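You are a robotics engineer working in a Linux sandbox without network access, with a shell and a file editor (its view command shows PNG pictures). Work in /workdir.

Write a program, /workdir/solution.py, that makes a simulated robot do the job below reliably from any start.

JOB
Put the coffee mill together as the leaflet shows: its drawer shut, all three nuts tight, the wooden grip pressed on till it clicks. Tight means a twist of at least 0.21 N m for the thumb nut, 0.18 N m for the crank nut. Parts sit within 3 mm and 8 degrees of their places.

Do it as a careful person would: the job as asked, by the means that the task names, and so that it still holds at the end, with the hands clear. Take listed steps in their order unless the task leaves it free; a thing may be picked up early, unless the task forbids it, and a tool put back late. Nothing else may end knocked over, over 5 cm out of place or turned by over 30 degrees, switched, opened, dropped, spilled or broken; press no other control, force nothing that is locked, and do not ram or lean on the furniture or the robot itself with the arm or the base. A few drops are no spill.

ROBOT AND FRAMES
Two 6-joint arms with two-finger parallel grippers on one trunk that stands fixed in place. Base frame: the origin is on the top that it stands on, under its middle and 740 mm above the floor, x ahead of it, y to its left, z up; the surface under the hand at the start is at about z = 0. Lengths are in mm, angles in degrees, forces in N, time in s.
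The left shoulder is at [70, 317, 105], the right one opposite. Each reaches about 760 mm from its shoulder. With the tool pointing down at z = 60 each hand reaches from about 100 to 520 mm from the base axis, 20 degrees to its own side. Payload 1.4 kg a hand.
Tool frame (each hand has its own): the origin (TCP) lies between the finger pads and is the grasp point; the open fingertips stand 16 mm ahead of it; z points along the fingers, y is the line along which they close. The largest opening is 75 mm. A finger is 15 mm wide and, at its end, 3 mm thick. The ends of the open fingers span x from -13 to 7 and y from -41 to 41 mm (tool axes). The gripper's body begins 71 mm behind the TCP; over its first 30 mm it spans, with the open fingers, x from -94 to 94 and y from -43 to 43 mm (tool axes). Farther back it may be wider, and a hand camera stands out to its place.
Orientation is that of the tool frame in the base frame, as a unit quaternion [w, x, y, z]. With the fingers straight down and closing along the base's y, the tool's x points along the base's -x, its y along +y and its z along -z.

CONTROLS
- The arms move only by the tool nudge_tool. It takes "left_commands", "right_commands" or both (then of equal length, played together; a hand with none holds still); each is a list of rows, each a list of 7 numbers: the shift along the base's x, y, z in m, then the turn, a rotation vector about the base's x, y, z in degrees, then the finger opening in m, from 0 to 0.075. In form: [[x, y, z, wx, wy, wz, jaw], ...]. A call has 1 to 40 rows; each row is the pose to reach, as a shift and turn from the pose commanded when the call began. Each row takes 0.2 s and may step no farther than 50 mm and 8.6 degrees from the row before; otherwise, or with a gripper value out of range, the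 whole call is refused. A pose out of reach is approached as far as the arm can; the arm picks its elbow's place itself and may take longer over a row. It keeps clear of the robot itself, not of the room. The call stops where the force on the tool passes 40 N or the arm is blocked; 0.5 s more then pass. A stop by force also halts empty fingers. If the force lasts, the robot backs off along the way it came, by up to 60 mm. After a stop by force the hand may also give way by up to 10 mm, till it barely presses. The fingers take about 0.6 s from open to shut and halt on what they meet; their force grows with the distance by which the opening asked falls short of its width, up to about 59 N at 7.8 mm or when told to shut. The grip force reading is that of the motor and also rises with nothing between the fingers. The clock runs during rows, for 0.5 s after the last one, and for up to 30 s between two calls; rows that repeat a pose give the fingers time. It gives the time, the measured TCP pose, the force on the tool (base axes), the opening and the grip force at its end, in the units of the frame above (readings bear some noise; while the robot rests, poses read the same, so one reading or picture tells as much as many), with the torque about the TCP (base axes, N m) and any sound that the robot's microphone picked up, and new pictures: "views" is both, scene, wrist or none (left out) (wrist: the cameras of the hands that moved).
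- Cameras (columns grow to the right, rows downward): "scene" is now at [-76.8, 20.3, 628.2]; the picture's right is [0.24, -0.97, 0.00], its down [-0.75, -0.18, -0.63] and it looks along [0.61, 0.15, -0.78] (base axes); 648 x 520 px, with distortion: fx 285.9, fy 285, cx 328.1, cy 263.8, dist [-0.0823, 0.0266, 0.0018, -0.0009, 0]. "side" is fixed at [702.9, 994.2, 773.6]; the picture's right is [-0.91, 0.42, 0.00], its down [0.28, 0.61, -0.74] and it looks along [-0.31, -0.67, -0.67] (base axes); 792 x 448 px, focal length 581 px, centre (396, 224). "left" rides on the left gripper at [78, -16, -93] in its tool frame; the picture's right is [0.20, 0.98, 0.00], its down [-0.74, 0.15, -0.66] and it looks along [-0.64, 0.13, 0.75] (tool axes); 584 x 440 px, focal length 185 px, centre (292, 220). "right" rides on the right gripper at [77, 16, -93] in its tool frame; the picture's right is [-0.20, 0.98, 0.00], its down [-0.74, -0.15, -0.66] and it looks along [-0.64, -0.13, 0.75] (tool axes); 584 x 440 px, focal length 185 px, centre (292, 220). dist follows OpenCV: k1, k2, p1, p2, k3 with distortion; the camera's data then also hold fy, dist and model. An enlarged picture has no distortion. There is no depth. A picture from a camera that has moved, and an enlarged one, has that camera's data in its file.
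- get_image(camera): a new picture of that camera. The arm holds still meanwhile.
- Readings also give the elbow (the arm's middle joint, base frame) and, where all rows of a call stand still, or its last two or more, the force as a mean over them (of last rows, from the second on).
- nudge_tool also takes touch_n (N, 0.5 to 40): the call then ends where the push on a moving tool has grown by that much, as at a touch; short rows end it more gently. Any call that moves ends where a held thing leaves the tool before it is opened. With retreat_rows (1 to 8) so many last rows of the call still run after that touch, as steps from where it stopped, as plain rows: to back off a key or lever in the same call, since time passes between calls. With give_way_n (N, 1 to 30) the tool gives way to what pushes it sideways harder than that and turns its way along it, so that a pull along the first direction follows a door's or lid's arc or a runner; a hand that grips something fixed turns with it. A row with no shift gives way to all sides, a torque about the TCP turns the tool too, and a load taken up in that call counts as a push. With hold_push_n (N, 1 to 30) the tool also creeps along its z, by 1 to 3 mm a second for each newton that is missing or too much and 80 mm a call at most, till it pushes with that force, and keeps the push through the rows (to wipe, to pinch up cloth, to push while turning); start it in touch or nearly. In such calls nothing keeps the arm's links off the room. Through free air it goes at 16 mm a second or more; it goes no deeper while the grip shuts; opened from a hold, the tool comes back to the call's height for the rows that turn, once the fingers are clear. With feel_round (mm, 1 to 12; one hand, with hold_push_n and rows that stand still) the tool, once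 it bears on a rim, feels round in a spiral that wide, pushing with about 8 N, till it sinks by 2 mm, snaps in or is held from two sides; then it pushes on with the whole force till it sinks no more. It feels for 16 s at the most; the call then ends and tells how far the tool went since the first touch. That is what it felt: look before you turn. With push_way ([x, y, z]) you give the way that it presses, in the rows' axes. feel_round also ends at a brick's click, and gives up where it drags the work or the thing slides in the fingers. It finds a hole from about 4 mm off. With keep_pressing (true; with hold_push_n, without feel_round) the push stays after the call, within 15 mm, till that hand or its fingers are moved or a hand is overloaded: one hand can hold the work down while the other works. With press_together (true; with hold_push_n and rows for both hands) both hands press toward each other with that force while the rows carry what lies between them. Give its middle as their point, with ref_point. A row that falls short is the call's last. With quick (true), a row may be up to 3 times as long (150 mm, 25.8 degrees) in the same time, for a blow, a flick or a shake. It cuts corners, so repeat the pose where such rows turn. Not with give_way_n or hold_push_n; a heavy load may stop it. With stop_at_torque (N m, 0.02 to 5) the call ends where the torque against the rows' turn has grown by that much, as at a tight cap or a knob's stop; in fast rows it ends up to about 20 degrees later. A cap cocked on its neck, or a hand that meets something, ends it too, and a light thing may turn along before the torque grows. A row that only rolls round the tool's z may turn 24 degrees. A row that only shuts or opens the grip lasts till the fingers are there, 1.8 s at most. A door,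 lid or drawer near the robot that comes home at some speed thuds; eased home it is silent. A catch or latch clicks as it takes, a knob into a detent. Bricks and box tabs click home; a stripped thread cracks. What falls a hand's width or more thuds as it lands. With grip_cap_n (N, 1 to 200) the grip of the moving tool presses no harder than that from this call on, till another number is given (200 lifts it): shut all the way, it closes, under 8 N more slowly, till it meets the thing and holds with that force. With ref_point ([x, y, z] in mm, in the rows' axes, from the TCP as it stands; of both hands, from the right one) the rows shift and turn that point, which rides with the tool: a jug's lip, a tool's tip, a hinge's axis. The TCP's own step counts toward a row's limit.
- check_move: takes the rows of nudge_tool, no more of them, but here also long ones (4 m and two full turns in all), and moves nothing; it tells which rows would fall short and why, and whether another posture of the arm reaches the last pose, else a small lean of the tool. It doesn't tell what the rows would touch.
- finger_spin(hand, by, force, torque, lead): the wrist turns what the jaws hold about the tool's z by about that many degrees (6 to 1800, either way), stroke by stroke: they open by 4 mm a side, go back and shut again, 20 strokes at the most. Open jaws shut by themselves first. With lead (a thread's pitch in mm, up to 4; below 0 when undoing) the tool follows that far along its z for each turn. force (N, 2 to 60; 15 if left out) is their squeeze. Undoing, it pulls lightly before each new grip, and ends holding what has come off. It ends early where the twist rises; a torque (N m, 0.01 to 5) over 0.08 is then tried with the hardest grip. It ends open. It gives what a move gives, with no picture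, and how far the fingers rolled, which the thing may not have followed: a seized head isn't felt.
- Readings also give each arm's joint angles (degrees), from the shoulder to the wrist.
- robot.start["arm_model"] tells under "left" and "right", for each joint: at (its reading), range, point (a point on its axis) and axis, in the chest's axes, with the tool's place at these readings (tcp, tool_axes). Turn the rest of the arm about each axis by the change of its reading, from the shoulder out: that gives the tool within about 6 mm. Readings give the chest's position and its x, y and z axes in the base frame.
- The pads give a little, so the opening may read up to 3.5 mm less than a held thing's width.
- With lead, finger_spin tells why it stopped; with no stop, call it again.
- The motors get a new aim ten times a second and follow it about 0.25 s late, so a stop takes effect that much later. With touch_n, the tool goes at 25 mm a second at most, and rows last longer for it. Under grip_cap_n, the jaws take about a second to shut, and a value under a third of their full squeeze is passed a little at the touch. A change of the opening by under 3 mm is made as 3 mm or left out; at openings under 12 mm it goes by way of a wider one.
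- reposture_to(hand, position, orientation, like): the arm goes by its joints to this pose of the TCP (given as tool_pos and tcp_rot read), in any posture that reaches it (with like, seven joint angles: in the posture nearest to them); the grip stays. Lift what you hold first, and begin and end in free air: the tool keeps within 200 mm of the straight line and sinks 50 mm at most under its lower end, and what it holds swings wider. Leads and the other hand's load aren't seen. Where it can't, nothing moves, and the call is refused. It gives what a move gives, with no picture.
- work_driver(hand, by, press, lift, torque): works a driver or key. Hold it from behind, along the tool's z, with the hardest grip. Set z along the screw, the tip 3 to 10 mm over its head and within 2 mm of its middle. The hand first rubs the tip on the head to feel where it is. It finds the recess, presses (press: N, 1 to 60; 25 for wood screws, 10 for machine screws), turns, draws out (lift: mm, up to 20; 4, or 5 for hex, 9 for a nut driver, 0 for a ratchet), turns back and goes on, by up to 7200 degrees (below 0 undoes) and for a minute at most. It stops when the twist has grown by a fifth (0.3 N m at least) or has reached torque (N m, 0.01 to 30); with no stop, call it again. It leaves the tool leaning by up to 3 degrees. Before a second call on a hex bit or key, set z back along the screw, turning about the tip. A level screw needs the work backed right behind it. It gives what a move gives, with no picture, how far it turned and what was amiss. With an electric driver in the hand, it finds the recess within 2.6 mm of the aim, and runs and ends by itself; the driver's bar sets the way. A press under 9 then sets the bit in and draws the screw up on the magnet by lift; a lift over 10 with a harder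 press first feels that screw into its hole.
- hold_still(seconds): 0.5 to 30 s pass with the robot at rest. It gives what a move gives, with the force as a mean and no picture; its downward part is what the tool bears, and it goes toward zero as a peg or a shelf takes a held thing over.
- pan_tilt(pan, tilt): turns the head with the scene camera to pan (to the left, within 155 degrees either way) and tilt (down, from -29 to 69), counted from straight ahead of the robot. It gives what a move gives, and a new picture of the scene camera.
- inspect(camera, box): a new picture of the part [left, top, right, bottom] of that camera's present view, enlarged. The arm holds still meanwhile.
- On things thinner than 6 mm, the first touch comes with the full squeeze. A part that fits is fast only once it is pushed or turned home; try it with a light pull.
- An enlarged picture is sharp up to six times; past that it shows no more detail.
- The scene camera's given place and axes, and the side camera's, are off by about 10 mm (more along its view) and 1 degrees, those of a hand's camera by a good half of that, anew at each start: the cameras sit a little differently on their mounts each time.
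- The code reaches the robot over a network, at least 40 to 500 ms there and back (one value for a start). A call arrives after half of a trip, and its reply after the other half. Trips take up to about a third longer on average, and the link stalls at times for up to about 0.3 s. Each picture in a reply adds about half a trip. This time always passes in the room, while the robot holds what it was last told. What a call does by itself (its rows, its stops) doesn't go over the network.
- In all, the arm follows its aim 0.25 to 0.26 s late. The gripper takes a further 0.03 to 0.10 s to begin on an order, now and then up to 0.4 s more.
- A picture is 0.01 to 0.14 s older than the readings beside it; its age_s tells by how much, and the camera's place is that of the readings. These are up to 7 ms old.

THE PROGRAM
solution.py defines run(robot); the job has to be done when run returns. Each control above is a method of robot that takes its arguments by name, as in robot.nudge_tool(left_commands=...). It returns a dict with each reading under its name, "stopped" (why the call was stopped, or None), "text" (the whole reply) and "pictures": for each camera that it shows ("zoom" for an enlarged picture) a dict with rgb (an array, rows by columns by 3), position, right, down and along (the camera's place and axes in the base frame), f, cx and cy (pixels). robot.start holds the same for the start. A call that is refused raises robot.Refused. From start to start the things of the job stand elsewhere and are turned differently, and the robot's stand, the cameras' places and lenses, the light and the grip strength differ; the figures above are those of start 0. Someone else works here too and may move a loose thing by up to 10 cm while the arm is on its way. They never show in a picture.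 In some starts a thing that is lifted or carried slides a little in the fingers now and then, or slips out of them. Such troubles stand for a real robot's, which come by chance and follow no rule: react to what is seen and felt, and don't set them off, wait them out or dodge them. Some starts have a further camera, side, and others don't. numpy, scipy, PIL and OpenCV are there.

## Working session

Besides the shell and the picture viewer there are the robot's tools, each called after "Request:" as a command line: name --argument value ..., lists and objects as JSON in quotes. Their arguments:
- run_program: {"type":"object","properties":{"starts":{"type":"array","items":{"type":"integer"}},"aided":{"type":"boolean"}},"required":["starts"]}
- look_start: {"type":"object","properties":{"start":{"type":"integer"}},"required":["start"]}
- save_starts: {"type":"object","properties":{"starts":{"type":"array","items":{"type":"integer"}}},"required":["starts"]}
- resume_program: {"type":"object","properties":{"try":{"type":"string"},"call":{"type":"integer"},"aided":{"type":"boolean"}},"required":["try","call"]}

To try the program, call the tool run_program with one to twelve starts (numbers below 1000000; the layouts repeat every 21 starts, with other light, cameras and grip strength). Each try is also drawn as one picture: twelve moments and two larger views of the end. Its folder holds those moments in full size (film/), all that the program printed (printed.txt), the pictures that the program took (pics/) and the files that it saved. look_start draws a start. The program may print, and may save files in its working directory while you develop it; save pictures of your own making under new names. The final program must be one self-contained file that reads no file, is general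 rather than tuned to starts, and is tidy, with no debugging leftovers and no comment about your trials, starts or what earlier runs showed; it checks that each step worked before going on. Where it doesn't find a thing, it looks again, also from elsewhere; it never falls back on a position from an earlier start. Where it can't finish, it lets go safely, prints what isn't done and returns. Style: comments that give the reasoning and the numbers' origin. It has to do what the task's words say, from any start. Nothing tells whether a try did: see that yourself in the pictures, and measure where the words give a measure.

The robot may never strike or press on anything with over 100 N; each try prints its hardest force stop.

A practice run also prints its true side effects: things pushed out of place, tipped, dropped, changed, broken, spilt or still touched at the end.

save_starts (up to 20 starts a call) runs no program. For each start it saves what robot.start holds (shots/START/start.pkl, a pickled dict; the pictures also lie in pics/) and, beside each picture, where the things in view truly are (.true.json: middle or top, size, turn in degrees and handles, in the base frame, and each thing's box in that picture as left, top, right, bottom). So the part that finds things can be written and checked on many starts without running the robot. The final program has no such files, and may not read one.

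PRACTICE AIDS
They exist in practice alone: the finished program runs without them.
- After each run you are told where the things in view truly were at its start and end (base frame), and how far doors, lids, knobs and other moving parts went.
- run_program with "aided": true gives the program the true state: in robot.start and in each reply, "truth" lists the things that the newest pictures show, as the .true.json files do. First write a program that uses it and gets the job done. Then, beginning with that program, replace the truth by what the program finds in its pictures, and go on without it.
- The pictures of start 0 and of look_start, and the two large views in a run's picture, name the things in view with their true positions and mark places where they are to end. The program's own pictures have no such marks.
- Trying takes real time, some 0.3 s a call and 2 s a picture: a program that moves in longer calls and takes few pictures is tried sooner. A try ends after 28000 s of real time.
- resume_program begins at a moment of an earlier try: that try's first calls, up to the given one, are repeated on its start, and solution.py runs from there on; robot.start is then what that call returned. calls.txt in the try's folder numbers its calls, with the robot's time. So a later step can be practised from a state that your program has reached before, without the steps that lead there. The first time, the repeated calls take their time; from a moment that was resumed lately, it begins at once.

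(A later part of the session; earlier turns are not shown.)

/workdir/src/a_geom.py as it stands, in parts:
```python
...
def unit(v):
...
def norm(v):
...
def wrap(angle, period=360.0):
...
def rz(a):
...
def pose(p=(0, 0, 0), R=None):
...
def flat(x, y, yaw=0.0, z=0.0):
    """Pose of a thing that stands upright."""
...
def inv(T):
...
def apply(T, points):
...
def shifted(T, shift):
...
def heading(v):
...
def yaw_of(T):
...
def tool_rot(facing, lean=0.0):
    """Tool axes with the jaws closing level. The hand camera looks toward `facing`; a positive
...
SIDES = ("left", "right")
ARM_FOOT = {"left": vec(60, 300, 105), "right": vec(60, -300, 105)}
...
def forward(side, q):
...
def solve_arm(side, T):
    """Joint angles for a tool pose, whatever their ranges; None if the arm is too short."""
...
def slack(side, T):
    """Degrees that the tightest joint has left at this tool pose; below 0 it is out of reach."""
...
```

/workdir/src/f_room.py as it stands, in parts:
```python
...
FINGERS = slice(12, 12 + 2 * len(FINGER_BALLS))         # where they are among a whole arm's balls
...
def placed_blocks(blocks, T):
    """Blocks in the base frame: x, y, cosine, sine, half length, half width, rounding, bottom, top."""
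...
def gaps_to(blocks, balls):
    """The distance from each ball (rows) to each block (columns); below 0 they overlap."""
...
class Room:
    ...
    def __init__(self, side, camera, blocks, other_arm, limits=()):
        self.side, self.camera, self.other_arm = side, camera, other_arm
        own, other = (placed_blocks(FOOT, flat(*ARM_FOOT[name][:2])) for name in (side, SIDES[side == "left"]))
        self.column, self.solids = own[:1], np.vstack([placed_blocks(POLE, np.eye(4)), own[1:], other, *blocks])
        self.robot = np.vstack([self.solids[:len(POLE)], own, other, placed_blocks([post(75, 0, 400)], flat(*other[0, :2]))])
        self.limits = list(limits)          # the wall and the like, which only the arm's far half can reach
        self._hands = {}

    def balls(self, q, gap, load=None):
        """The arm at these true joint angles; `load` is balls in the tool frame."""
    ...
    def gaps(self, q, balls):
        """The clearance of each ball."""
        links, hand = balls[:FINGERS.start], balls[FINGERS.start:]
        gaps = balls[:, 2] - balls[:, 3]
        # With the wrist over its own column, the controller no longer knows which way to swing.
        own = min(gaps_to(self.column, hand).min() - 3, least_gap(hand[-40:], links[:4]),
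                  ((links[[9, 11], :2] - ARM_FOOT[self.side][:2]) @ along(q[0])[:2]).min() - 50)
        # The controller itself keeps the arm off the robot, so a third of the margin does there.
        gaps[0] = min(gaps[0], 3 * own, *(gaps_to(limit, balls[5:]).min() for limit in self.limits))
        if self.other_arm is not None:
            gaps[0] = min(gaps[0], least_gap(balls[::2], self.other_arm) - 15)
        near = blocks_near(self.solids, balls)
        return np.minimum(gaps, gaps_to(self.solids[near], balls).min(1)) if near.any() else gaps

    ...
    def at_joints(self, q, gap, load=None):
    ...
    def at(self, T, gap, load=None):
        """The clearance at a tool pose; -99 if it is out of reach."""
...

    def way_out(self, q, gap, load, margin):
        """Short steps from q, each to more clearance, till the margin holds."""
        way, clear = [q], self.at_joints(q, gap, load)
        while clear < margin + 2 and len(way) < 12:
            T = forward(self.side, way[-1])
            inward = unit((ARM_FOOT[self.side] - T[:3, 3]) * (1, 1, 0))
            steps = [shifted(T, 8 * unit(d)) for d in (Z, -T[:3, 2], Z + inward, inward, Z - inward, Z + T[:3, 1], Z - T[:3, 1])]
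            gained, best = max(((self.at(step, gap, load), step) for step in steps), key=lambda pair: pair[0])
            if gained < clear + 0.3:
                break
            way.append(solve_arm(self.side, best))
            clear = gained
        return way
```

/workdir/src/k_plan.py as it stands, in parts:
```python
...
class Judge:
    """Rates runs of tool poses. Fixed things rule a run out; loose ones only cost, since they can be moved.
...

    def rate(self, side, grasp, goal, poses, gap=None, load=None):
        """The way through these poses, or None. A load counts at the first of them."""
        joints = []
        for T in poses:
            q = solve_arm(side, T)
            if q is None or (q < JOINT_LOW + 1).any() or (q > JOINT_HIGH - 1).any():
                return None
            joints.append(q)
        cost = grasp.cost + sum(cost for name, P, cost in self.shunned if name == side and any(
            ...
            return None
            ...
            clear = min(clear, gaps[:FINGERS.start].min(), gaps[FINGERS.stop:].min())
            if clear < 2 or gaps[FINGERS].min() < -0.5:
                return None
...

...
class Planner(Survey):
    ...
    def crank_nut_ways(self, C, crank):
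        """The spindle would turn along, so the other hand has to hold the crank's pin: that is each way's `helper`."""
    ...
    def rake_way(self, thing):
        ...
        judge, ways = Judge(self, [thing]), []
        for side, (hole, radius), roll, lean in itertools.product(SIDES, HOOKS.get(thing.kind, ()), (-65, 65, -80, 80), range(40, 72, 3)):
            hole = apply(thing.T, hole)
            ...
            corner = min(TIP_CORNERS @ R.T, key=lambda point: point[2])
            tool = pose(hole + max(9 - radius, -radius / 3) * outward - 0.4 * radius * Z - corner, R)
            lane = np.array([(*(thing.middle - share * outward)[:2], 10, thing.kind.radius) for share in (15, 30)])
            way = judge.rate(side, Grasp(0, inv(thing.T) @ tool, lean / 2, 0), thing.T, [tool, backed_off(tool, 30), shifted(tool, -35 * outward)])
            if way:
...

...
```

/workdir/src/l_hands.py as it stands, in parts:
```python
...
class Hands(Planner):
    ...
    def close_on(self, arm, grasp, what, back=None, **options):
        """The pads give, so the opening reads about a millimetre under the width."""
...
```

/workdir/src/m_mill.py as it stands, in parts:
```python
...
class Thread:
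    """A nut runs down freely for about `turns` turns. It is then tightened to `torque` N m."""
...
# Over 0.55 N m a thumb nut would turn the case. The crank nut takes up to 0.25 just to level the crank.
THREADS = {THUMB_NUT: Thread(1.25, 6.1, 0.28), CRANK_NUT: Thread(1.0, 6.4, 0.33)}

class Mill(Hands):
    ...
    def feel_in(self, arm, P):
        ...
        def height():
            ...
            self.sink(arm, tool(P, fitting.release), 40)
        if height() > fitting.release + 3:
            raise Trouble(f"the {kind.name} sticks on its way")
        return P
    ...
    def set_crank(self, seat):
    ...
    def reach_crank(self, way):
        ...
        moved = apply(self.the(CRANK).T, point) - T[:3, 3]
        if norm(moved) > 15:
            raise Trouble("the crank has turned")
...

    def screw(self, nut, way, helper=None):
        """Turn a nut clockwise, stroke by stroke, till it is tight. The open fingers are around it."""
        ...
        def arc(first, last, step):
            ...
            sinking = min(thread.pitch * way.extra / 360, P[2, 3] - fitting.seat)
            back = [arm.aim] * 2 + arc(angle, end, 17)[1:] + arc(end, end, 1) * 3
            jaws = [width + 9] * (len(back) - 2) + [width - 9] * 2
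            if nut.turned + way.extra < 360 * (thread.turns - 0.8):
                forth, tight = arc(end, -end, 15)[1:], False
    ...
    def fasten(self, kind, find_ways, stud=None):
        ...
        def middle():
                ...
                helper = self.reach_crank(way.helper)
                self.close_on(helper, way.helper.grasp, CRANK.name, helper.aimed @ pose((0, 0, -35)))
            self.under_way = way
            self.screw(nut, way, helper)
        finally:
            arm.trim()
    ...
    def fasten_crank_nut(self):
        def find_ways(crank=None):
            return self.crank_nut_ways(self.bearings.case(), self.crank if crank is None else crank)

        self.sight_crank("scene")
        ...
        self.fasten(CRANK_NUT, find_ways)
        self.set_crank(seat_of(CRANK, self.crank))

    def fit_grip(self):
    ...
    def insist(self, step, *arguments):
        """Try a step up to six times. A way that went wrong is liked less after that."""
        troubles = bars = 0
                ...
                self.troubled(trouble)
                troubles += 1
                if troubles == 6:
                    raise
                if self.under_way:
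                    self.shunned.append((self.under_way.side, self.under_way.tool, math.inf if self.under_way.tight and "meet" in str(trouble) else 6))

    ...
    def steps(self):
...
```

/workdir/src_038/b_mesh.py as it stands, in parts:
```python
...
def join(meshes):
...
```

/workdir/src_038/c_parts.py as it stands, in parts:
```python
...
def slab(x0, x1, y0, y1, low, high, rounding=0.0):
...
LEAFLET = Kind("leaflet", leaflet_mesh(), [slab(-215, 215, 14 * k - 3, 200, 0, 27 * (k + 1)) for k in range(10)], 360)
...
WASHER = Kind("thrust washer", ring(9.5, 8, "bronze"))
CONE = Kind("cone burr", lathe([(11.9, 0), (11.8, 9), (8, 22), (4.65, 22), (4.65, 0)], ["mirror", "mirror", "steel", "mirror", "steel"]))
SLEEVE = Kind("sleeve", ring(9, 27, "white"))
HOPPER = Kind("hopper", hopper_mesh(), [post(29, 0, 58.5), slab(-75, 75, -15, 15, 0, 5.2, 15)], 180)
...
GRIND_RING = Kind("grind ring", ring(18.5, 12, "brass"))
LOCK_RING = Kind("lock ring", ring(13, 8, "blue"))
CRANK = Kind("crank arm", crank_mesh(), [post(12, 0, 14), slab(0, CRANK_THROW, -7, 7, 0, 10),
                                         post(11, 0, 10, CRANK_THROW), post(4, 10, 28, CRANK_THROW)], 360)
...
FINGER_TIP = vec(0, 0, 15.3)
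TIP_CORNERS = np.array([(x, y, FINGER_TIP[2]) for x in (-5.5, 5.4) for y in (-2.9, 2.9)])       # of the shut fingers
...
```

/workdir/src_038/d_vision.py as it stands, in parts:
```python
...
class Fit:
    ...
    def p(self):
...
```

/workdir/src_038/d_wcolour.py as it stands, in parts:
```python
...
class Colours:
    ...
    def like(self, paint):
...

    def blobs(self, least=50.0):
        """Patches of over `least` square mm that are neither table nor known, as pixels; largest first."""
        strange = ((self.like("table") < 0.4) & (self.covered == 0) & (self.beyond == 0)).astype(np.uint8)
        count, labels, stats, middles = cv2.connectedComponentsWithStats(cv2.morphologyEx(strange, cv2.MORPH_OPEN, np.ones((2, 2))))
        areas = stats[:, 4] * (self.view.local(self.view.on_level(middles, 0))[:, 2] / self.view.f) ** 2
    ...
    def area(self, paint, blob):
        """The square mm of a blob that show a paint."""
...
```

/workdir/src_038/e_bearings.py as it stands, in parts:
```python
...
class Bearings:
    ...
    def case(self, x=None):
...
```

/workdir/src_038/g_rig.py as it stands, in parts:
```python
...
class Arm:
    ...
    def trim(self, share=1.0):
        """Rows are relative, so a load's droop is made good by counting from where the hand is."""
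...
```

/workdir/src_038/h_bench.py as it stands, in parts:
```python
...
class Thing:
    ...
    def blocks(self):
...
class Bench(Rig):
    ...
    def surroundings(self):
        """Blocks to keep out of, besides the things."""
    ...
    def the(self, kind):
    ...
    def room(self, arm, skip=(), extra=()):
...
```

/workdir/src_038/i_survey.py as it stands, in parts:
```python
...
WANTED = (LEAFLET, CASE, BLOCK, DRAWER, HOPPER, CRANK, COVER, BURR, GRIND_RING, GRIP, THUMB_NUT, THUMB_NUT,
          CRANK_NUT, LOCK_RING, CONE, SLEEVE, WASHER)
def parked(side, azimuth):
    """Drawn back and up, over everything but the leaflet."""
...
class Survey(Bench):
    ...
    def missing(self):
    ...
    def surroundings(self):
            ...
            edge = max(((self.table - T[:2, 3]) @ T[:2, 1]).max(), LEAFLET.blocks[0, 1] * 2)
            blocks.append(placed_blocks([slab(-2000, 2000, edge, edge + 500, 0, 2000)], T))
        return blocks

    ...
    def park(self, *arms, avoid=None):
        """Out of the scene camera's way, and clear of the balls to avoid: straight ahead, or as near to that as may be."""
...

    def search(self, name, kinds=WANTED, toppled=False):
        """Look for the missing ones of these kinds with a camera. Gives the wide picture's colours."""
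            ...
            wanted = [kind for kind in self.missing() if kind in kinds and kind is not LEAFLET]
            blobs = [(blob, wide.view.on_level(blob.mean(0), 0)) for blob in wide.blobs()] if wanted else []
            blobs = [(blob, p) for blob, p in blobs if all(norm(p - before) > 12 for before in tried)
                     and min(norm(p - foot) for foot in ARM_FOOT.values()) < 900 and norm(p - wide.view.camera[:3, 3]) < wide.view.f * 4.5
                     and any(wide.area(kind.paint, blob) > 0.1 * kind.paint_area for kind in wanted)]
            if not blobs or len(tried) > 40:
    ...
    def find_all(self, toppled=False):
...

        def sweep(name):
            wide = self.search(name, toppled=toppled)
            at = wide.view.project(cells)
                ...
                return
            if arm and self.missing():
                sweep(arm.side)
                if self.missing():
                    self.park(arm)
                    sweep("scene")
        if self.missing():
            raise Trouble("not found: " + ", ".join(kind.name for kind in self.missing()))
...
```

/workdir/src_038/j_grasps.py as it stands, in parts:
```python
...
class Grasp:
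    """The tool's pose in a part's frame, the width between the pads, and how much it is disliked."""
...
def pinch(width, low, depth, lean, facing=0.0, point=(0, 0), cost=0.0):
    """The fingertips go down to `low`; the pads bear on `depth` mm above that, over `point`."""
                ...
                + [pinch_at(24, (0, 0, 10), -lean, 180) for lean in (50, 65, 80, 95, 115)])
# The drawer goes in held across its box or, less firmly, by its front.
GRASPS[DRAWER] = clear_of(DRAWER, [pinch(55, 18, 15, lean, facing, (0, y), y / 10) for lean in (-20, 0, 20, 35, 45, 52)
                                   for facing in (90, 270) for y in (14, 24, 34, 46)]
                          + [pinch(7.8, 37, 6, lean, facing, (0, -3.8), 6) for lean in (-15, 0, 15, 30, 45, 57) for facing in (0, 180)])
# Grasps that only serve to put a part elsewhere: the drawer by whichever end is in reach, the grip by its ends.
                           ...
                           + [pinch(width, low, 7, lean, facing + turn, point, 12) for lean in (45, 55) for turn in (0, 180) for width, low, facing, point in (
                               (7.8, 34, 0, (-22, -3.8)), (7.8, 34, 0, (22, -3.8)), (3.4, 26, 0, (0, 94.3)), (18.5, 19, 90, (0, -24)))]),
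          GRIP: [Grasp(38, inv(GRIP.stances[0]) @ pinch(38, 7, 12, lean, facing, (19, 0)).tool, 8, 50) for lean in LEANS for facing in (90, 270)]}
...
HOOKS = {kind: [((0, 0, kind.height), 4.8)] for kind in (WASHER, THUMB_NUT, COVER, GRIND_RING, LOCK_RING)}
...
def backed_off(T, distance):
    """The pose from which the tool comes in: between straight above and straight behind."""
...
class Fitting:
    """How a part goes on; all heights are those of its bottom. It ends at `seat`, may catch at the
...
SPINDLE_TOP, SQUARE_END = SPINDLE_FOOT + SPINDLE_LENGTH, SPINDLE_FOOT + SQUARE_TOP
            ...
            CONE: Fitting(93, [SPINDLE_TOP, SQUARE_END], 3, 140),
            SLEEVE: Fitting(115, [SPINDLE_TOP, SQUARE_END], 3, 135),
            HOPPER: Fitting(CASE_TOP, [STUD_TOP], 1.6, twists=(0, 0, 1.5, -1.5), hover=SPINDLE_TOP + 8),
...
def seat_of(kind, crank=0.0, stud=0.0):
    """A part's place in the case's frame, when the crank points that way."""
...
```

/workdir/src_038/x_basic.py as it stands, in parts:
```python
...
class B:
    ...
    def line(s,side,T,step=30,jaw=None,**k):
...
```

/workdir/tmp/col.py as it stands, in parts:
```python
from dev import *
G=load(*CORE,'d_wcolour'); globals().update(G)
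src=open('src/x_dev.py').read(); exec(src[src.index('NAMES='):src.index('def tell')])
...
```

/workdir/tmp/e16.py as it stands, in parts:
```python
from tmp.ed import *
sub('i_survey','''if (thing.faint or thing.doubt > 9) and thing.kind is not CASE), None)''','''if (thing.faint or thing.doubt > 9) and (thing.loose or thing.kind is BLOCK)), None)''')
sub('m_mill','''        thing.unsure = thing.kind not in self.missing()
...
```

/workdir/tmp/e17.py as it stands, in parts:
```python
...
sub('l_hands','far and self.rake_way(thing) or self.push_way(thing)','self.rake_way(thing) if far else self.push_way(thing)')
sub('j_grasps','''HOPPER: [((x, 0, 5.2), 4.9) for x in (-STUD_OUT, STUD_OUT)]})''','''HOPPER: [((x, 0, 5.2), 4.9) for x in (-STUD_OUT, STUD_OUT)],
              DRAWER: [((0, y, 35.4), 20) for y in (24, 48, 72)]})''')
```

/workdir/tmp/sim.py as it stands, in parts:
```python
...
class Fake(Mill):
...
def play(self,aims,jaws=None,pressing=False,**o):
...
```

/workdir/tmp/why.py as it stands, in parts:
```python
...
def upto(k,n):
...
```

```bash
cd /workdir && cat > tmp/e1.py <<'E'
from tmp.ed import *
# search
cut('d_wcolour','    def blobs(','        count, labels, stats','''    def blobs(self, keen=False, least=50.0):
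        """Patches of over `least` square mm that are neither table nor known, as pixels; largest first.
        From afar, bright steel has the table's tint; a `keen` look takes any light or dark speck as well."""
        strange = self.like("table") < 0.4
        if keen:
            light = np.clip(self.tint[..., 2] * 50 + 128, 0, 255).astype(np.uint8)
            strange |= cv2.absdiff(light, cv2.medianBlur(light, 21)) > 14
        strange = (strange & (self.covered == 0) & (self.beyond == 0)).astype(np.uint8)
''')
sub('i_survey','def search(self, name, kinds=WANTED, toppled=False):','def search(self, name, kinds=WANTED, toppled=False, keen=False):')
sub('i_survey','for blob in wide.blobs()] if wanted','for blob in wide.blobs(keen)] if wanted')
sub('i_survey','''                     and any(wide.area(kind.paint, blob) > 0.1 * kind.paint_area for kind in wanted)]''',
'''                     and (any(wide.area(kind.paint, blob) > 0.1 * kind.paint_area for kind in wanted)
                          or keen and len(blob) < 200 and all(norm((p - thing.middle)[:2]) > thing.kind.radius + 20 for thing in self.things))]''')
sub('i_survey','''        def sweep(name):
            wide = self.search(name, toppled=toppled)''','''        def sweep(name, keen=False):
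            wide = self.search(name, toppled=toppled, keen=keen)''')
sub('i_survey','''            if arm and self.missing():
                sweep(arm.side)
                if self.missing():
                    self.park(arm)
                    sweep("scene")
''','''            # An arm hides other things from the scene camera when it is out than when it is parked.
            for name in (arm.side, "scene") if arm else ():
                if self.missing():
                    sweep(name, keen=not glimpsed)
            if arm and self.missing():
                self.park(arm)
                sweep("scene")
''')
# wall
sub('i_survey','''            blocks.append(placed_blocks([slab(-2000, 2000, edge, edge + 500, 0, 2000)], T))
''','''            walls = [T @ pose((0, edge, 0))]
            # The leaflet may stand 7 degrees askew, so the table's far edge is heeded too. That is traced to within 20 mm.
            for corner, side in zip(self.table, np.roll(self.table, -1, 0) - self.table):
                if norm(side) > 100 and abs(wrap(heading(side) + 180 - yaw_of(T))) < 25:
                    walls.append(flat(*corner, heading(side) + 180) @ pose((0, -20, 0)))
            blocks += [placed_blocks([slab(-2000, 2000, 0, 500, 0, 2000)], wall) for wall in walls]
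''')
sub('f_room','self.limits = list(limits)          # the wall and the like, which only the arm\'s far half can reach','self.limits = np.vstack([np.empty((0, 9)), *limits])        # the wall and the like, which the upper arm can\'t reach')
sub('f_room','*(gaps_to(limit, balls[5:]).min() for limit in self.limits))','gaps_to(self.limits, balls[4:]).min(initial=999))')
cut('f_room','    def way_out(',None,'''    def way_out(self, q, gap, load, margin):
        """Short steps from q, to ever more clearance, till the margin holds."""
        way, clear = [q], self.at_joints(q, gap, load)
        while clear < margin + 2 and len(way) < 16:
            T = forward(self.side, way[-1])
            inward = unit((ARM_FOOT[self.side] - T[:3, 3]) * (1, 1, 0))
            directions = [unit(d) for d in (Z, -T[:3, 2], Z + inward, inward, Z - inward, Z + T[:3, 1], Z - T[:3, 1], inward - Z / 4)]
            # Fingers that straddle something gain nothing till they are past it.
            for count in range(1, 7):
                gaps = [self.at(shifted(T, 8 * count * d), gap, load) for d in directions]
                if max(gaps, default=-99) > clear + 0.3:
                    break
                directions = [d for d, kept in zip(directions, gaps) if kept > clear - 0.7]
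            else:
                break
            way += [solve_arm(self.side, shifted(T, 8 * (k + 1) * directions[np.argmax(gaps)])) for k in range(count)]
            clear = max(gaps)
        return way
''')
# drawer front, sleeve
sub('j_grasps','pinch(7.8, 37, 6, lean, facing, (0, -3.8), 6)','pinch(9.5, 37, 6, lean, facing, (0, -3.8), 6)')
sub('j_grasps','# The drawer goes in held across its box or, less firmly, by its front.','# The drawer goes in held across its box or, less firmly, by its front: 7.5 mm thick, and 11.3 below the box\'s rim.')
sub('j_grasps','(7.8, 34, 0, (-22, -3.8)), (7.8, 34, 0, (22, -3.8))','(9.5, 34, 0, (-22, -2.5)), (9.5, 34, 0, (22, -2.5))')
sub('j_grasps','SLEEVE: Fitting(115, [SPINDLE_TOP, SQUARE_END], 3, 135)','SLEEVE: Fitting(115, [SPINDLE_TOP, SQUARE_END], 3, 162)')
sub('m_mill','''        if height() > fitting.release + 3:
''','''        # A ring that binds in the fingers' hold runs down once it is let go; lifting it would pull the spindle out.
        if height() > fitting.release + 3 and kind not in (WASHER, CONE, SLEEVE, GRIND_RING, LOCK_RING):
''')
# screw
sub('m_mill','''            back = [arm.aim] * 2 + arc(angle, end, 17)[1:] + arc(end, end, 1) * 3
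            jaws = [width + 9] * (len(back) - 2) + [width - 9] * 2
''','''            arm.play([arm.aim] * 2 + arc(angle, end, 17)[1:] + arc(end, end, 1), width + 9, quick=True)
            arm.trim(0.7)
            back, jaws = arc(end, end, 1) * 3, [width + 9, width - 9, width - 9]
''')
sub('m_mill','''                self.close_on(helper, way.helper.grasp, CRANK.name, helper.aimed @ pose((0, 0, -35)))
''','''                self.close_on(helper, way.helper.grasp, CRANK.name, helper.aimed @ pose((0, 0, -35)))
                self.square_up(helper, way.helper)
                nut.seat[:2, 3] = 0
''')
sub('m_mill','''    def screw(self''','''    def square_up(self, arm, way):
        """Bring the held pin to where it should be, which also stands the spindle upright."""
        C = self.bearings.case()
        seat = seat_of(CRANK, yaw_of(inv(C) @ way.goal))
        T = shifted(arm.aimed, (C @ seat @ way.grasp.tool - arm.aimed)[:3, 3] * (1, 1, 0))
        arm.line(T, speed=20, rest=1)
        self.set_crank(seat)

    def screw(self''')
sub('m_mill','''            return self.crank_nut_ways(self.bearings.case(), self.crank if crank is None else crank)
''','''            # The nut's twist takes the crank some 2 degrees along, in spite of the hand that holds it.
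            square = self.crank - wrap(self.crank - 2, 90)
            cranks = [crank] if crank is not None else [square] * (abs(square - self.crank) < 10) + [self.crank]
            return next(filter(None, (self.crank_nut_ways(self.bearings.case(), crank) for crank in cranks)), [])
''')
sub('m_mill','        self.set_crank(seat_of(CRANK, self.crank))\n','')
sub('m_mill','if norm(moved) > 15:','if norm(moved) > 18:')
sub('m_mill','Thread(1.25, 6.1, 0.28)','Thread(1.25, 6.1, 0.30)')
# insist
sub('m_mill','"""Try a step up to six times. A way that went wrong is liked less after that."""','"""Try a step up to ten times; a move that the controller turned down counts a third.\n        A way that went wrong is liked less after that."""')
sub('m_mill','''                troubles += 1
                if troubles == 6:
                    raise
''','''                turned_down = "meet the robot" in str(trouble) and not isinstance(trouble, Barred)
                troubles += 1 / 3 if turned_down else 1
                if troubles >= 10:
                    raise
''')
sub('m_mill','math.inf if self.under_way.tight and "meet" in str(trouble) else 6','math.inf if self.under_way.tight and turned_down else 6')
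E
./py tmp/e1.py; grep -n "def heading" -A3 src/a_geom.py; cat > tmp/t1.py <<'E'
from tmp.why import *
for k in range(20):
    b=Fake(k); S=b.surroundings(); T=b.the(LEAFLET).T
    print(k,'leaf',T[:2,3],round(yaw_of(T)),[(round(math.degrees(math.atan2(s[0,3],s[0,2]))),round(float(gaps_to(s,np.array([[*T[:2,3],100,0]]))[0,0])),round(min(float(gaps_to(s,np.array([[*t.middle[:2],100,0]]))[0,0]) for t in b.things if t.kind is not LEAFLET)),round(min(float(gaps_to(s,np.array([[*f[:2],100,0]]))[0,0]) for f in ARM_FOOT.values()))) for s in S])
E
./py tmp/t1.py
```

```text
101:def heading(v):
102-    return math.degrees(math.atan2(v[1], v[0]))
103-
104-
0 leaf [716.22 245.26] -140 [(-140, 309, 235, 313), (-136, 231, 196, 300), (-131, 221, 228, 356)]
1 leaf [599.7  166.31] -130 [(-130, 303, 253, 417), (-135, 231, 154, 280), (-135, 230, 154, 281)]
2 leaf [ 533.73 -123.95] -178 [(-178, 286, 282, 127), (180, 268, 253, 88), (180, 268, 253, 88), (-166, 254, 287, 199)]
3 leaf [553.56 409.04] -88 [(-88, 261, 221, 758), (-69, 158, 257, 658), (-90, 249, 194, 741), (-90, 248, 194, 742)]
4 leaf [ 555.19 -220.68] -174 [(-174, 235, 192, 208), (-178, 242, 178, 177), (-174, 215, 170, 185), (-167, 203, 196, 239)]
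5 leaf [ 595.69 -223.1 ] 178 [(178, 345, 362, 249), (180, 309, 330, 228), (-178, 289, 320, 235), (-170, 281, 335, 298)]
6 leaf [ 581.21 -238.05] -174 [(-174, 220, 339, 213), (180, 215, 342, 152), (-171, 192, 306, 216)]
7 leaf [645.6  127.66] -130 [(-130, 258, 249, 432), (-135, 229, 191, 341), (-135, 227, 190, 343), (-134, 226, 190, 344), (-132, 221, 200, 369)]
8 leaf [650.7    7.52] -140 [(-140, 274, 351, 418), (-135, 209, 298, 411)]
9 leaf [539.51 440.02] -94 [(-94, 325, 300, 752), (-91, 255, 268, 728), (-90, 254, 268, 728), (-90, 251, 270, 730), (-75, 191, 261, 690)]
10 leaf [563.77 196.51] -124 [(-124, 309, 365, 449), (-134, 290, 277, 313), (-126, 273, 315, 390)]
11 leaf [738.34 104.15] -142 [(-142, 328, 334, 427), (-136, 218, 261, 403), (-135, 217, 261, 405)]
12 leaf [640. 200.] -95 [(-95, 273, 395, 807), (-96, 270, 385, 790), (-88, 169, 324, 745), (-88, 169, 324, 745)]
13 leaf [626.03 229.25] -144 [(-144, 341, 285, 245), (-135, 218, 224, 243), (-135, 215, 224, 244), (-134, 213, 224, 246)]
14 leaf [ 578.18 -202.66] -176 [(-176, 311, 231, 250), (-179, 297, 201, 211), (-178, 292, 200, 212), (-178, 291, 201, 214), (-167, 286, 262, 308)]
15 leaf [ 389.55 -478.84] 142 [(142, 326, 336, 264), (135, 299, 269, 192)]
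16 leaf [767.01 188.11] -136 [(-136, 275, 318, 415), (-134, 233, 287, 399), (-134, 229, 286, 404), (-131, 222, 293, 429)]
17 leaf [690.69 175.94] -122 [(-122, 281, 285, 563), (-136, 293, 167, 384), (-136, 292, 167, 385), (-117, 248, 294, 589)]
18 leaf [ 726.18 -252.5 ] 180 [(180, 255, 282, 207), (-180, 231, 261, 187), (-179, 224, 260, 188), (-170, 199, 258, 268)]
19 leaf [ 674.34 -275.21] 176 [(176, 299, 337, 231), (179, 247, 309, 212), (179, 246, 309, 212), (180, 244, 312, 217), (-167, 235, 334, 352)]
```

```bash
cd /workdir && sed -n 105,187p src/a_geom.py; cat > tmp/t1.py <<'E'
from tmp.why import *
b=Fake(14); h=b.the(HOPPER); print(h.middle,yaw_of(h.T),[(norm((h.middle-f)[:2]),heading(h.middle-f)) for f in ARM_FOOT.values()])
for t in b.things: print(t.kind.name,t.middle[:2],end='; ')
print()
side=min(SIDES,key=lambda s:norm(h.middle-ARM_FOOT[s])); J=Judge(b,[h]); room=J.rooms[side]; u=unit((h.middle-ARM_FOOT[side])*(1,1,0))
for z in (8,30,50,56):
  for roll in (0,45,65,90,180):
    row=[]
    for lean in range(50,96,5):
        R=tool_rot(heading(u),lean)@rz(roll); r=800
        while r>600 and slack(side,pose(ARM_FOOT[side]*(1,1,0)+r*u+z*Z-R@FINGER_TIP,R))<1: r-=1
        T=pose(ARM_FOOT[side]*(1,1,0)+r*u+z*Z-R@FINGER_TIP,R); q=solve_arm(side,T)
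        bl=room.balls(q,65 if roll in (0,180) else 0) if q is not None else None
        row.append('%d(%3d)'%(r,(bl[:,2]-bl[:,3])[FINGERS.stop:].min()) if q is not None else '  -     ')
    print(z,'%3d'%roll,' '.join(row))
E
./py tmp/t1.py
```

```text
def along(angle):
    return rz(angle)[:, 0]


def yaw_of(T):
    return heading(T[:3, 0])


def tilt_of(T):
    return math.degrees(math.acos(np.clip(T[2, 2], -1, 1)))


def tool_rot(facing, lean=0.0):
    """Tool axes with the jaws closing level. The hand camera looks toward `facing`; a positive
    lean tips the fingers that way too (camera low), a negative one lifts the camera."""
    return rz(facing) @ ry(180 - lean)


# --------------------------------------------------------------------------------------
# Arm kinematics. The link lengths and ranges are those of robot.start["arm_model"].
# Joints, alike for both arms: azimuth, shoulder, elbow, wrist pitch, wrist yaw, roll.
# --------------------------------------------------------------------------------------

SIDES = ("left", "right")
ARM_FOOT = {"left": vec(60, 300, 105), "right": vec(60, -300, 105)}
SHOULDER_OUT, UPPER_ARM, FOREARM, WRIST = 20.0, 264.0, vec(-60, 0, 245), 74.0
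HAND = vec(44, 0, 166.3)            # the TCP, from where the wrist's yaw and roll axes cross
FOREARM_LENGTH = norm(FOREARM)
FOREARM_BEND = math.degrees(math.atan2(-FOREARM[0], FOREARM[2]))
# The elbow is straight at FOREARM_BEND. It is kept 15 degrees short of that, which leaves 4 mm
# of reach for corrections. The rest stay 4 degrees inside their stops.
JOINT_LOW = vec(-144, -84, FOREARM_BEND + 15, -84, -80, -114)
JOINT_HIGH = vec(144, 114, 171, 85, 80, 114)


def joints_from_reading(side, angles):
    sign = -1 if side == "left" else 1
    return vec(sign * angles[0], angles[1], angles[3], angles[4], sign * (angles[5] - 90), sign * angles[6])


def reading_from_joints(side, q):
    sign = -1 if side == "left" else 1
    return [float(angle) for angle in (sign * q[0], q[1], 0, q[2], q[3], 90 + sign * q[4], sign * q[5])]


def arm_points(side, q):
    """Shoulder, elbow, wrist, the wrist's crossing point, and the tool's pose."""
    R = rz(q[0])
    shoulder = ARM_FOOT[side] + R[:, 0] * SHOULDER_OUT
    elbow = shoulder + R @ ry(q[1])[:, 2] * UPPER_ARM
    wrist = elbow + R @ ry(q[1] + q[2]) @ FOREARM
    R = R @ ry(q[1] + q[2] + q[3])
    cross = wrist + R[:, 2] * WRIST
    R = R @ rx(q[4]) @ rz(q[5])
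    return shoulder, elbow, wrist, cross, pose(cross + R @ HAND, R)


def forward(side, q):
    return arm_points(side, q)[4]


def solve_arm(side, T):
    """Joint angles for a tool pose, whatever their ranges; None if the arm is too short."""
    d = T[:3, 3] - T[:3, :3] @ HAND - ARM_FOOT[side]
    azimuth = heading(d)
    M = rz(-azimuth) @ T[:3, :3]
    yaw = math.asin(max(-1.0, min(1.0, -M[1, 2])))
    pitch = math.atan2(M[0, 2], M[2, 2]) % (2 * math.pi)
    roll = math.atan2(M[1, 0], M[1, 1])
    out = math.hypot(d[0], d[1]) - SHOULDER_OUT - WRIST * math.sin(pitch)
    up = d[2] - WRIST * math.cos(pitch)
    cosine = (out ** 2 + up ** 2 - UPPER_ARM ** 2 - FOREARM_LENGTH ** 2) / (2 * UPPER_ARM * FOREARM_LENGTH)
    if abs(cosine) > 1:
        return None
    bend = math.acos(cosine)
    shoulder = math.atan2(out, up) - math.atan2(FOREARM_LENGTH * math.sin(bend), UPPER_ARM + FOREARM_LENGTH * cosine)
    shoulder, elbow = math.degrees(shoulder), math.degrees(bend) + FOREARM_BEND
    return vec(azimuth, shoulder, elbow, math.degrees(pitch) - shoulder - elbow, math.degrees(yaw), math.degrees(roll))


def slack(side, T):
    """Degrees that the tightest joint has left at this tool pose; below 0 it is out of reach."""
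    q = solve_arm(side, T)
[785.    76.    29.15] 79.0 [(758.8155243535809, -17.16934548337684), (816.7012917829873, 27.41218881028825)]
mill case [461. -56.]; drawer [610.04 -13.5 ]; outer burr [400.  90.]; spindle [ 320. -128.]; spindle's block [ 320. -128.]; thrust washer [ 215. -124.]; cone burr [169.  64.]; sleeve [ 78. -30.]; hopper [785.  76.]; hopper cover [722. -80.]; grind ring [ 237. -306.]; lock ring [249. -62.]; crank arm [571.   164.99]; thumb nut [272.  -9.]; thumb nut [191. -18.]; crank nut [405. 204.]; wooden grip [518.  69.]; leaflet [ 583.48 -278.34]; 
8   0 688(  0) 708(-12) 725(-24) 741(-37) 755(-49) 766(-60) 775(-72) 781(-82) 784(-93) 784(-102)
8  45 697(  9) 716( -2) 732(-13) 747(-25) 759(-37) 769(-48) 776(-59) 780(-70) 781(-80) 780(-90)
8  65 707( 24) 724( 14) 739(  3) 752( -7) 763(-18) 771(-29) 777(-39) 779(-50) 779(-60) 776(-70)
8  90 720( 24) 736( 16) 749(  8) 761(  0) 769( -8) 775(-16) 778(-24) 778(-33) 775(-40) 770(-48)
8 180 600(-10) 600(-20) 600(-30) 600(-40) 600(-50) 600(-60) 600(-69) 600(-77) 600(-87) 600(-98)
30   0 683( 21) 703(  9) 722( -2) 739(-15) 753(-27) 765(-38) 775(-50) 781(-60) 785(-71) 786(-80)
30  45 693( 31) 712( 19) 729(  8) 745( -3) 758(-15) 768(-26) 776(-37) 781(-48) 784(-58) 783(-68)
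30  65 703( 46) 721( 36) 737( 25) 751( 14) 762(  3) 771( -7) 778(-17) 781(-28) 782(-38) 780(-48)
30  90 717( 46) 733( 38) 748( 30) 760( 21) 769( 13) 776(  5) 780( -2) 781(-11) 779(-18) 774(-26)
30 180 600( 11) 600(  1) 600( -8) 600(-18) 600(-28) 600(-38) 600(-47) 600(-55) 600(-66) 600(-76)
50   0 678( 41) 699( 29) 718( 17) 735(  4) 751( -7) 763(-18) 774(-30) 781(-40) 786(-51) 788(-60)
50  45 688( 51) 708( 39) 726( 28) 742( 16) 756(  4) 767( -6) 776(-17) 782(-28) 785(-38) 785(-48)
50  65 698( 66) 717( 56) 734( 45) 748( 34) 761( 23) 771( 12) 778(  2) 782( -8) 784(-18) 782(-28)
50  90 713( 66) 730( 58) 745( 50) 758( 41) 768( 33) 776( 25) 781( 17) 783(  8) 782(  0) 778( -6)
50 180 600( 31) 600( 21) 600( 11) 600(  1) 600( -8) 600(-18) 600(-27) 600(-35) 600(-46) 600(-56)
56   0 676( 47) 697( 35) 717( 23) 734( 10) 750( -1) 763(-12) 773(-24) 781(-34) 786(-45) 788(-54)
56  45 686( 57) 706( 45) 725( 34) 741( 22) 755( 10) 767(  0) 776(-11) 782(-22) 785(-32) 786(-42)
56  65 696( 72) 715( 62) 732( 51) 747( 40) 760( 29) 770( 18) 778(  8) 782( -2) 784(-12) 783(-22)
56  90 712( 72) 729( 64) 744( 56) 757( 47) 768( 39) 776( 31) 781( 23) 783( 14) 782(  6) 779(  0)
56 180 600( 37) 600( 27) 600( 17) 600(  7) 600( -2) 600(-12) 600(-21) 600(-29) 600(-40) 600(-50)
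```

```bash
cd /workdir && cat > tmp/t1.py <<'E'
from tmp.why import *
b=Fake(14); h=b.the(HOPPER); side='left'; J=Judge(b,[h]); room=J.rooms[side]
for hole,radius in HOOKS[HOPPER]:
  hole=apply(h.T,hole); outward=unit((hole-ARM_FOOT[side])*(1,1,0)); print(hole,norm((hole-ARM_FOOT[side])[:2]))
  if norm((hole-ARM_FOOT[side])[:2])>760: continue
  for roll in (-90,-80,-70,-60,60,70,80,90):
    row=[]
    for lean in range(58,72,2):
        R=tool_rot(heading(outward),lean)@rz(roll); corner=min(TIP_CORNERS@R.T,key=lambda p:p[2])
        def tool(d): return pose(hole+d*outward-0.4*radius*Z-corner,R)
        d=10
        while d>-40 and slack(side,tool(d))<0: d-=0.5
        q=solve_arm(side,tool(d)); bl=room.balls(q,0); gp=(bl[:,2]-bl[:,3])
        own=gaps_to(h.blocks()[:1],bl).min()
        row.append('%5.1f(%3.0f %3.0f)'%(d,gp[FINGERS.stop:].min(),own))
    print('%3d'%roll,' '.join(row))
print(list(range(58,72,2)))
E
./py tmp/t1.py; grep -h "RAKE" tmp/sim{2,4,6,19}.txt; grep -h -A3 "> rake" runs/038_start{65,67,69}/log.txt | cut -c1-170 | head -40
```

```text
[773.55  17.1    5.2 ] 767.585015547668
[796.45 134.9    5.2 ] 754.7285895649417
-90 -10.5(  9  21)  -5.5(  6  20)  -0.5(  3  20)   4.0( -1  19)   8.0( -4  19)  10.0( -7  19)  10.0(-10  19)
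-80 -16.5( 12  32) -11.0(  9  31)  -5.5(  5  30)  -1.0(  2  30)   3.5( -1  29)   7.5( -4  29)  10.0( -8  29)
-70 -21.0( 15  33) -15.0( 12  31)  -9.5(  9  30)  -4.5(  6  29)   0.0(  2  29)   4.5( -1  28)   8.5( -4  28)
-60 -25.5( 19  34) -19.5( 16  32) -13.5( 13  30)  -8.0( 10  29)  -3.0(  7  28)   2.0(  3  28)   6.0(  0  27)
 60 -25.5(  3  19) -19.5( -2  15) -13.5( -6  12)  -8.0(-10   8)  -3.0(-15   5)   2.0(-19   2)   6.0(-23  -0)
 70 -21.0( 12  15) -15.0(  8  11)  -9.5(  4   8)  -4.5( -0   5)   0.0( -4   2)   4.5( -9   0)   8.5(-13  -2)
 80 -16.5( 12  13) -11.0(  9   9)  -5.5(  5   5)  -1.0(  2   2)   3.5( -1  -0)   7.5( -4  -3)  10.0( -8  -4)
 90 -10.5(  9  16)  -5.5(  6  13)  -0.5(  3   9)   4.0( -1   6)   8.0( -4   4)  10.0( -7   3)  10.0(-10   4)
[58, 60, 62, 64, 66, 68, 70]
      RAKE hopper cover (left lean 70 sc -26 ) [733. -40.] [-31.24  15.78   0.  ]
      RAKE hopper cover (left lean 64 sc -17 ) [717.38 -32.11] [-31.24  15.78   0.  ]
      RAKE hopper cover (left lean 61 sc -13 ) [701.76 -24.22] [-31.24  15.78   0.  ]
      RAKE hopper cover (left lean 55 sc -10 ) [686.14 -16.33] [-31.24  15.78   0.  ]
      RAKE hopper cover (right lean 58 sc -11 ) [731. -59.] [-32.94 -11.83   0.  ]
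      RAKE hopper cover (right lean 52 sc -9 ) [714.53 -64.92] [-32.94 -11.83   0.  ]
      RAKE outer burr (left lean 52 sc -10 ) [742. 110.] [-33.72   9.39   0.  ]
      RAKE outer burr (left lean 49 sc -7 ) [725.14 114.7 ] [-33.72   9.39   0.  ]
      RAKE hopper cover (left lean 61 sc -13 ) [720.  15.] [-32.13  13.88   0.  ]
      RAKE hopper cover (left lean 55 sc -10 ) [703.93  21.94] [-32.13  13.88   0.  ]
  > rake #468 801s cpu 51 hopper cover way(right lean 55 w0 score -11 extra  blk [])
      sight_loose v131 #471 hopper cover right => fit(0.49 n503 s1.9 [ 1.7  0.   1.7 -0.3 -0.1 -1.2]) 
      sight_loose v132 #477 hopper cover right => fit(0.50 n290 s1.8 [ 1.5 -0.2  1.2 -0.4  0.1  3.3]) 
  > rake #477 820s cpu 53 hopper cover way(right lean 52 w0 score -9 extra  blk [])
      sight_loose v133 #479 hopper cover right => fit(0.50 n282 s1.4 [-0.8 -3.   0.7 -0.3 -0.1 -2.3]) 
      sight_loose v134 #484 hopper cover right => fit(0.51 n289 s1.8 [ 5.7  3.2  1.5 -0.2 -0.1 11.6]) 
  > rake #484 831s cpu 55 hopper cover way(right lean 49 w0 score -8 extra  blk [])
      sight_loose v135 #486 hopper cover right => fit(0.51 n492 s1.2 [-1.9 -3.4  0.3 -0.2 -0.1  0.2]) 
      sight_loose v136 #494 hopper cover right => fit(0.52 n287 s1.9 [10.3  4.3  0.7 -0.2 -0.  14.9]) 
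  > rake #494 846s cpu 57 hopper cover way(right lean 49 w0 score -7 extra  blk [])
      sight_loose v137 #496 hopper cover right => fit(0.52 n488 s1.4 [-1.  -2.3  0.4 -0.3 -0.   6.4]) 
      sight_loose v138 #502 hopper cover right => fit(0.52 n500 s1.3 [-0.5 -0.   0.7 -0.3 -0.1 -6.9]) 
  > take_thing #502 858s cpu 59 hopper cover way(right lean 47 w58 score 11 extra  blk [])
--
  > rake #187 305s cpu 37 outer burr way(left lean 55 w0 score -10 extra  blk [])
      sight_loose v72 #189 outer burr left => fit(0.71 n590 s1.5 [ 0.3  1.2 -5.5  0.1  0.4 -2.5]) 
      sight_loose v73 #194 outer burr left => fit(0.72 n558 s3.6 [-7.1  5.3 -3.9  0.2  0.3  4.2]) 
  > rake #194 323s cpu 38 outer burr way(left lean 46 w0 score -6 extra  blk [])
      sight_loose v74 #196 outer burr left => fit(0.67 n562 s2.9 [ 1.7 -2.  -3.   0.   0.4 -2.5]) 
      sight_loose v75 #204 outer burr left => fit(0.66 n553 s2.1 [-5.8  2.9 -2.  -0.  -0.   2.7]) 
  > clear #204 345s cpu 39 way(left lean 47 w35 score -8 extra  blk ['crank nut']) None 0.0
```

```bash
cd /workdir && cat > tmp/e1.py <<'E'
from tmp.ed import *
sub('k_plan','for side, (hole, radius), roll, lean in itertools.product(SIDES, HOOKS.get(thing.kind, ()), (-65, 65, -80, 80), range(40, 72, 3)):',
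 'for side, (hole, radius), roll, lean, short in itertools.product(SIDES, HOOKS.get(thing.kind, ()), (-55, 55, -65, 65, -80, 80), range(40, 73), (0, 2.5)):')
sub('k_plan','hole + max(9 - radius, -radius / 3) * outward','hole + (max(9 - radius, -radius / 3) - short) * outward')
sub('k_plan','Grasp(0, inv(thing.T) @ tool, lean / 2, 0)','Grasp(0, inv(thing.T) @ tool, lean / 2 + 4 * short + 3 * (abs(roll) < 60), 0)')
E
./py tmp/e1.py; ./simall 14 2 6 19; grep "RAKE\|TROUBLE" tmp/sim14.txt
```

```text
2 FAILED see that the drawer is still shut there is no free path sim 1241 cpu 33 {'PUT DOWN': 3, 'RAKE': 4, 'SLIDE': 1, 'TROUBLE': 10, 'REACH': 1}
6 OK sim 1203 cpu 22 {'PUT DOWN': 3, 'RAKE': 2, 'SLIDE': 1}
14 FAILED put the hopper on the hopper is out of reach sim 375 cpu 15 {'PUT DOWN': 3, 'SLIDE': 1, 'TROUBLE': 10}
19 OK sim 1206 cpu 22 {'PUT DOWN': 3, 'RAKE': 2, 'SLIDE': 1, 'would meet': 1, 'TROUBLE': 1}
   TROUBLE the hopper is out of reach ['fit', 'put_on', 'fetch', 'shift']
   TROUBLE the hopper is out of reach ['fit', 'put_on', 'fetch', 'shift']
   TROUBLE the hopper is out of reach ['fit', 'put_on', 'fetch', 'shift']
   TROUBLE the hopper is out of reach ['fit', 'put_on', 'fetch', 'shift']
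   TROUBLE the hopper is out of reach ['fit', 'put_on', 'fetch', 'shift']
   TROUBLE the hopper is out of reach ['fit', 'put_on', 'fetch', 'shift']
   TROUBLE the hopper is out of reach ['fit', 'put_on', 'fetch', 'shift']
   TROUBLE the hopper is out of reach ['fit', 'put_on', 'fetch', 'shift']
   TROUBLE the hopper is out of reach ['fit', 'put_on', 'fetch', 'shift']
   TROUBLE the hopper is out of reach ['fit', 'put_on', 'fetch', 'shift']
```

```bash
cd /workdir && grep -B8 -m1 "REACH" tmp/sim2.txt | cut -c1-200; grep -m2 -B4 "TROUBLE" tmp/sim2.txt | cut -c1-200; cat > tmp/t1.py <<'E'
from tmp.why import *
b=Fake(14); h=b.the(HOPPER); side='left'; J=Judge(b,[h]); room=J.rooms[side]
hole=apply(h.T,HOOKS[HOPPER][1][0]); outward=unit((hole-ARM_FOOT[side])*(1,1,0))
for roll in (-55,-65):
  for lean in range(66,73):
    R=tool_rot(heading(outward),lean)@rz(roll); corner=min(TIP_CORNERS@R.T,key=lambda p:p[2])
    T=pose(hole+1.6*outward-2*Z-corner,R)
    out=[]
    for P in (T,backed_off(T,30),shifted(T,-35*outward)):
        q=solve_arm(side,P); 
        if q is None: out.append(None); continue
        gp=room.gaps(q,room.balls(q,0)); out.append((round(slack(side,P),1),round(gp[:12].min()),round(gp[FINGERS].min(),1),round(gp[FINGERS.stop:].min(),1)))
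    print(roll,lean,out)
E
./py tmp/t1.py
```

```text
      take crank arm (left lean 50 sc 4 ) [498. 212.]
   tighten the crank nut 962s cpu 23
      take crank nut (left lean 41 sc 18 ) [162.  78.]
      crank hold (right lean 70 sc 18 ) crank 0 
      screw (left lean 41 sc 46 120)
   press the wooden grip on 1138s cpu 24
      take wooden grip (left lean 65 sc 17 ) [266. -80.]
      crank hold (right lean 90 sc 16 ) crank 2 
   REACH -209 ['reach_crank', 'travel', 'follow', 'glide']
      take wooden grip (left lean 65 sc 17 ) [266. -80.]
      crank hold (right lean 90 sc 16 ) crank 2 
   REACH -209 ['reach_crank', 'travel', 'follow', 'glide']
   see that the drawer is still shut 1208s cpu 26
   TROUBLE there is no free path ['check_drawer', 'park', 'travel']
   TROUBLE there is no free path ['check_drawer', 'park', 'travel']
-55 66 [None, (3.8, 63, np.float64(31.8), np.float64(33.0)), (26.6, 60, np.float64(3.8), np.float64(4.9))]
-55 67 [(-7.0, 55, np.float64(3.8), np.float64(2.9)), (7.3, 64, np.float64(31.8), np.float64(30.9)), (28.1, 57, np.float64(3.8), np.float64(2.9))]
-55 68 [(-1.4, 55, np.float64(3.8), np.float64(0.8)), (10.3, 64, np.float64(31.7), np.float64(28.8)), (29.6, 55, np.float64(3.8), np.float64(0.8))]
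-55 69 [(2.4, 52, np.float64(3.8), np.float64(-1.2)), (12.8, 65, np.float64(31.7), np.float64(26.7)), (30.9, 52, np.float64(3.8), np.float64(-1.2))]
-55 70 [(5.3, 49, np.float64(3.7), np.float64(-3.3)), (15.1, 66, np.float64(31.6), np.float64(24.6)), (32.1, 49, np.float64(3.7), np.float64(-3.3))]
-55 71 [(7.8, 46, np.float64(3.7), np.float64(-5.3)), (17.1, 66, np.float64(31.5), np.float64(22.5)), (33.3, 46, np.float64(3.7), np.float64(-5.3))]
-55 72 [(10.0, 44, np.float64(3.7), np.float64(-7.4)), (18.9, 66, np.float64(31.5), np.float64(20.4)), (34.3, 44, np.float64(3.7), np.float64(-7.4))]
-65 66 [(-5.7, 54, np.float64(3.8), np.float64(4.3)), (7.8, 64, np.float64(31.8), np.float64(32.4)), (28.4, 54, np.float64(3.8), np.float64(4.3))]
-65 67 [(-0.7, 51, np.float64(3.7), np.float64(2.7)), (10.7, 64, np.float64(31.7), np.float64(30.7)), (29.8, 51, np.float64(3.7), np.float64(2.7))]
-65 68 [(2.8, 48, np.float64(3.7), np.float64(1.2)), (13.1, 65, np.float64(31.7), np.float64(29.1)), (31.1, 48, np.float64(3.7), np.float64(1.2))]
-65 69 [(5.7, 45, np.float64(3.7), np.float64(-0.4)), (15.3, 65, np.float64(31.6), np.float64(27.5)), (32.3, 45, np.float64(3.7), np.float64(-0.4))]
-65 70 [(8.0, 42, np.float64(3.7), np.float64(-2.0)), (17.3, 66, np.float64(31.6), np.float64(25.8)), (33.4, 42, np.float64(3.7), np.float64(-2.0))]
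-65 71 [(10.1, 40, np.float64(3.7), np.float64(-3.6)), (19.0, 66, np.float64(31.5), np.float64(24.2)), (34.4, 40, np.float64(3.7), np.float64(-3.6))]
-65 72 [(11.9, 37, np.float64(3.7), np.float64(-5.2)), (20.6, 64, np.float64(31.4), np.float64(22.5)), (35.4, 37, np.float64(3.7), np.float64(-5.2))]
```

```bash
cd /workdir && cat > tmp/e1.py <<'E'
from tmp.ed import *
sub('k_plan','def rate(self, side, grasp, goal, poses, gap=None, load=None):','def rate(self, side, grasp, goal, poses, gap=None, load=None, margin=2):')
sub('k_plan','if clear < 2 or gaps[FINGERS]','if clear < margin or gaps[FINGERS]')
sub('k_plan','[tool, backed_off(tool, 30), shifted(tool, -35 * outward)])','[tool, backed_off(tool, 30), shifted(tool, -35 * outward)], margin=0)')
sub('k_plan','range(40, 73), (0, 2.5)):','range(40, 73), (0, 1.5, 3)):')
E
./py tmp/e1.py; cat > tmp/t1.py <<'E'
from tmp.why import *
b=upto(2,18)
_f=Arm.follow
def f(self,path,*a,**k):
    print(self.side,[np.round(q).astype(int).tolist() for q in path]); return _f(self,path,*a,**k)
Arm.follow=f
b.insist(*b.steps()[18][1:])
arm=b.arms['right']; print(arm.q, b.room(arm).at_joints(arm.true_q,75))
E
./py tmp/t1.py | cut -c1-900 | tail -3; ./simall 14
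```

```text
left [[-44, -17, 116, 16, -3, -1], [-44, -19, 117, 17, -3, -2], [-44, -20, 117, 18, -3, -2], [-44, -22, 117, 20, -3, -2], [-44, -23, 117, 21, -4, -2], [-44, -25, 117, 23, -4, -2], [-10, -37, 101, 71, 0, 0], [-10, -38, 103, 70, 0, 0]]
right [[10, -38, 103, 70, 0, 0], [10, -37, 101, 71, 0, 0], [7, -36, 99, 72, -2, -2], [15, -7, 66, -84, -29, -13], [29, -12, 95, -57, 80, -29], [56, -7, 149, -55, 52, 21], [69, -6, 151, -54, 34, -90], [68, -5, 149, -54, 33, -90]]
[ 67.17  -3.89 148.32 -55.01  32.48 -90.  ] 17.022874742828087
14 OK sim 1222 cpu 23 {'PUT DOWN': 4, 'RAKE': 3, 'SLIDE': 1}
```

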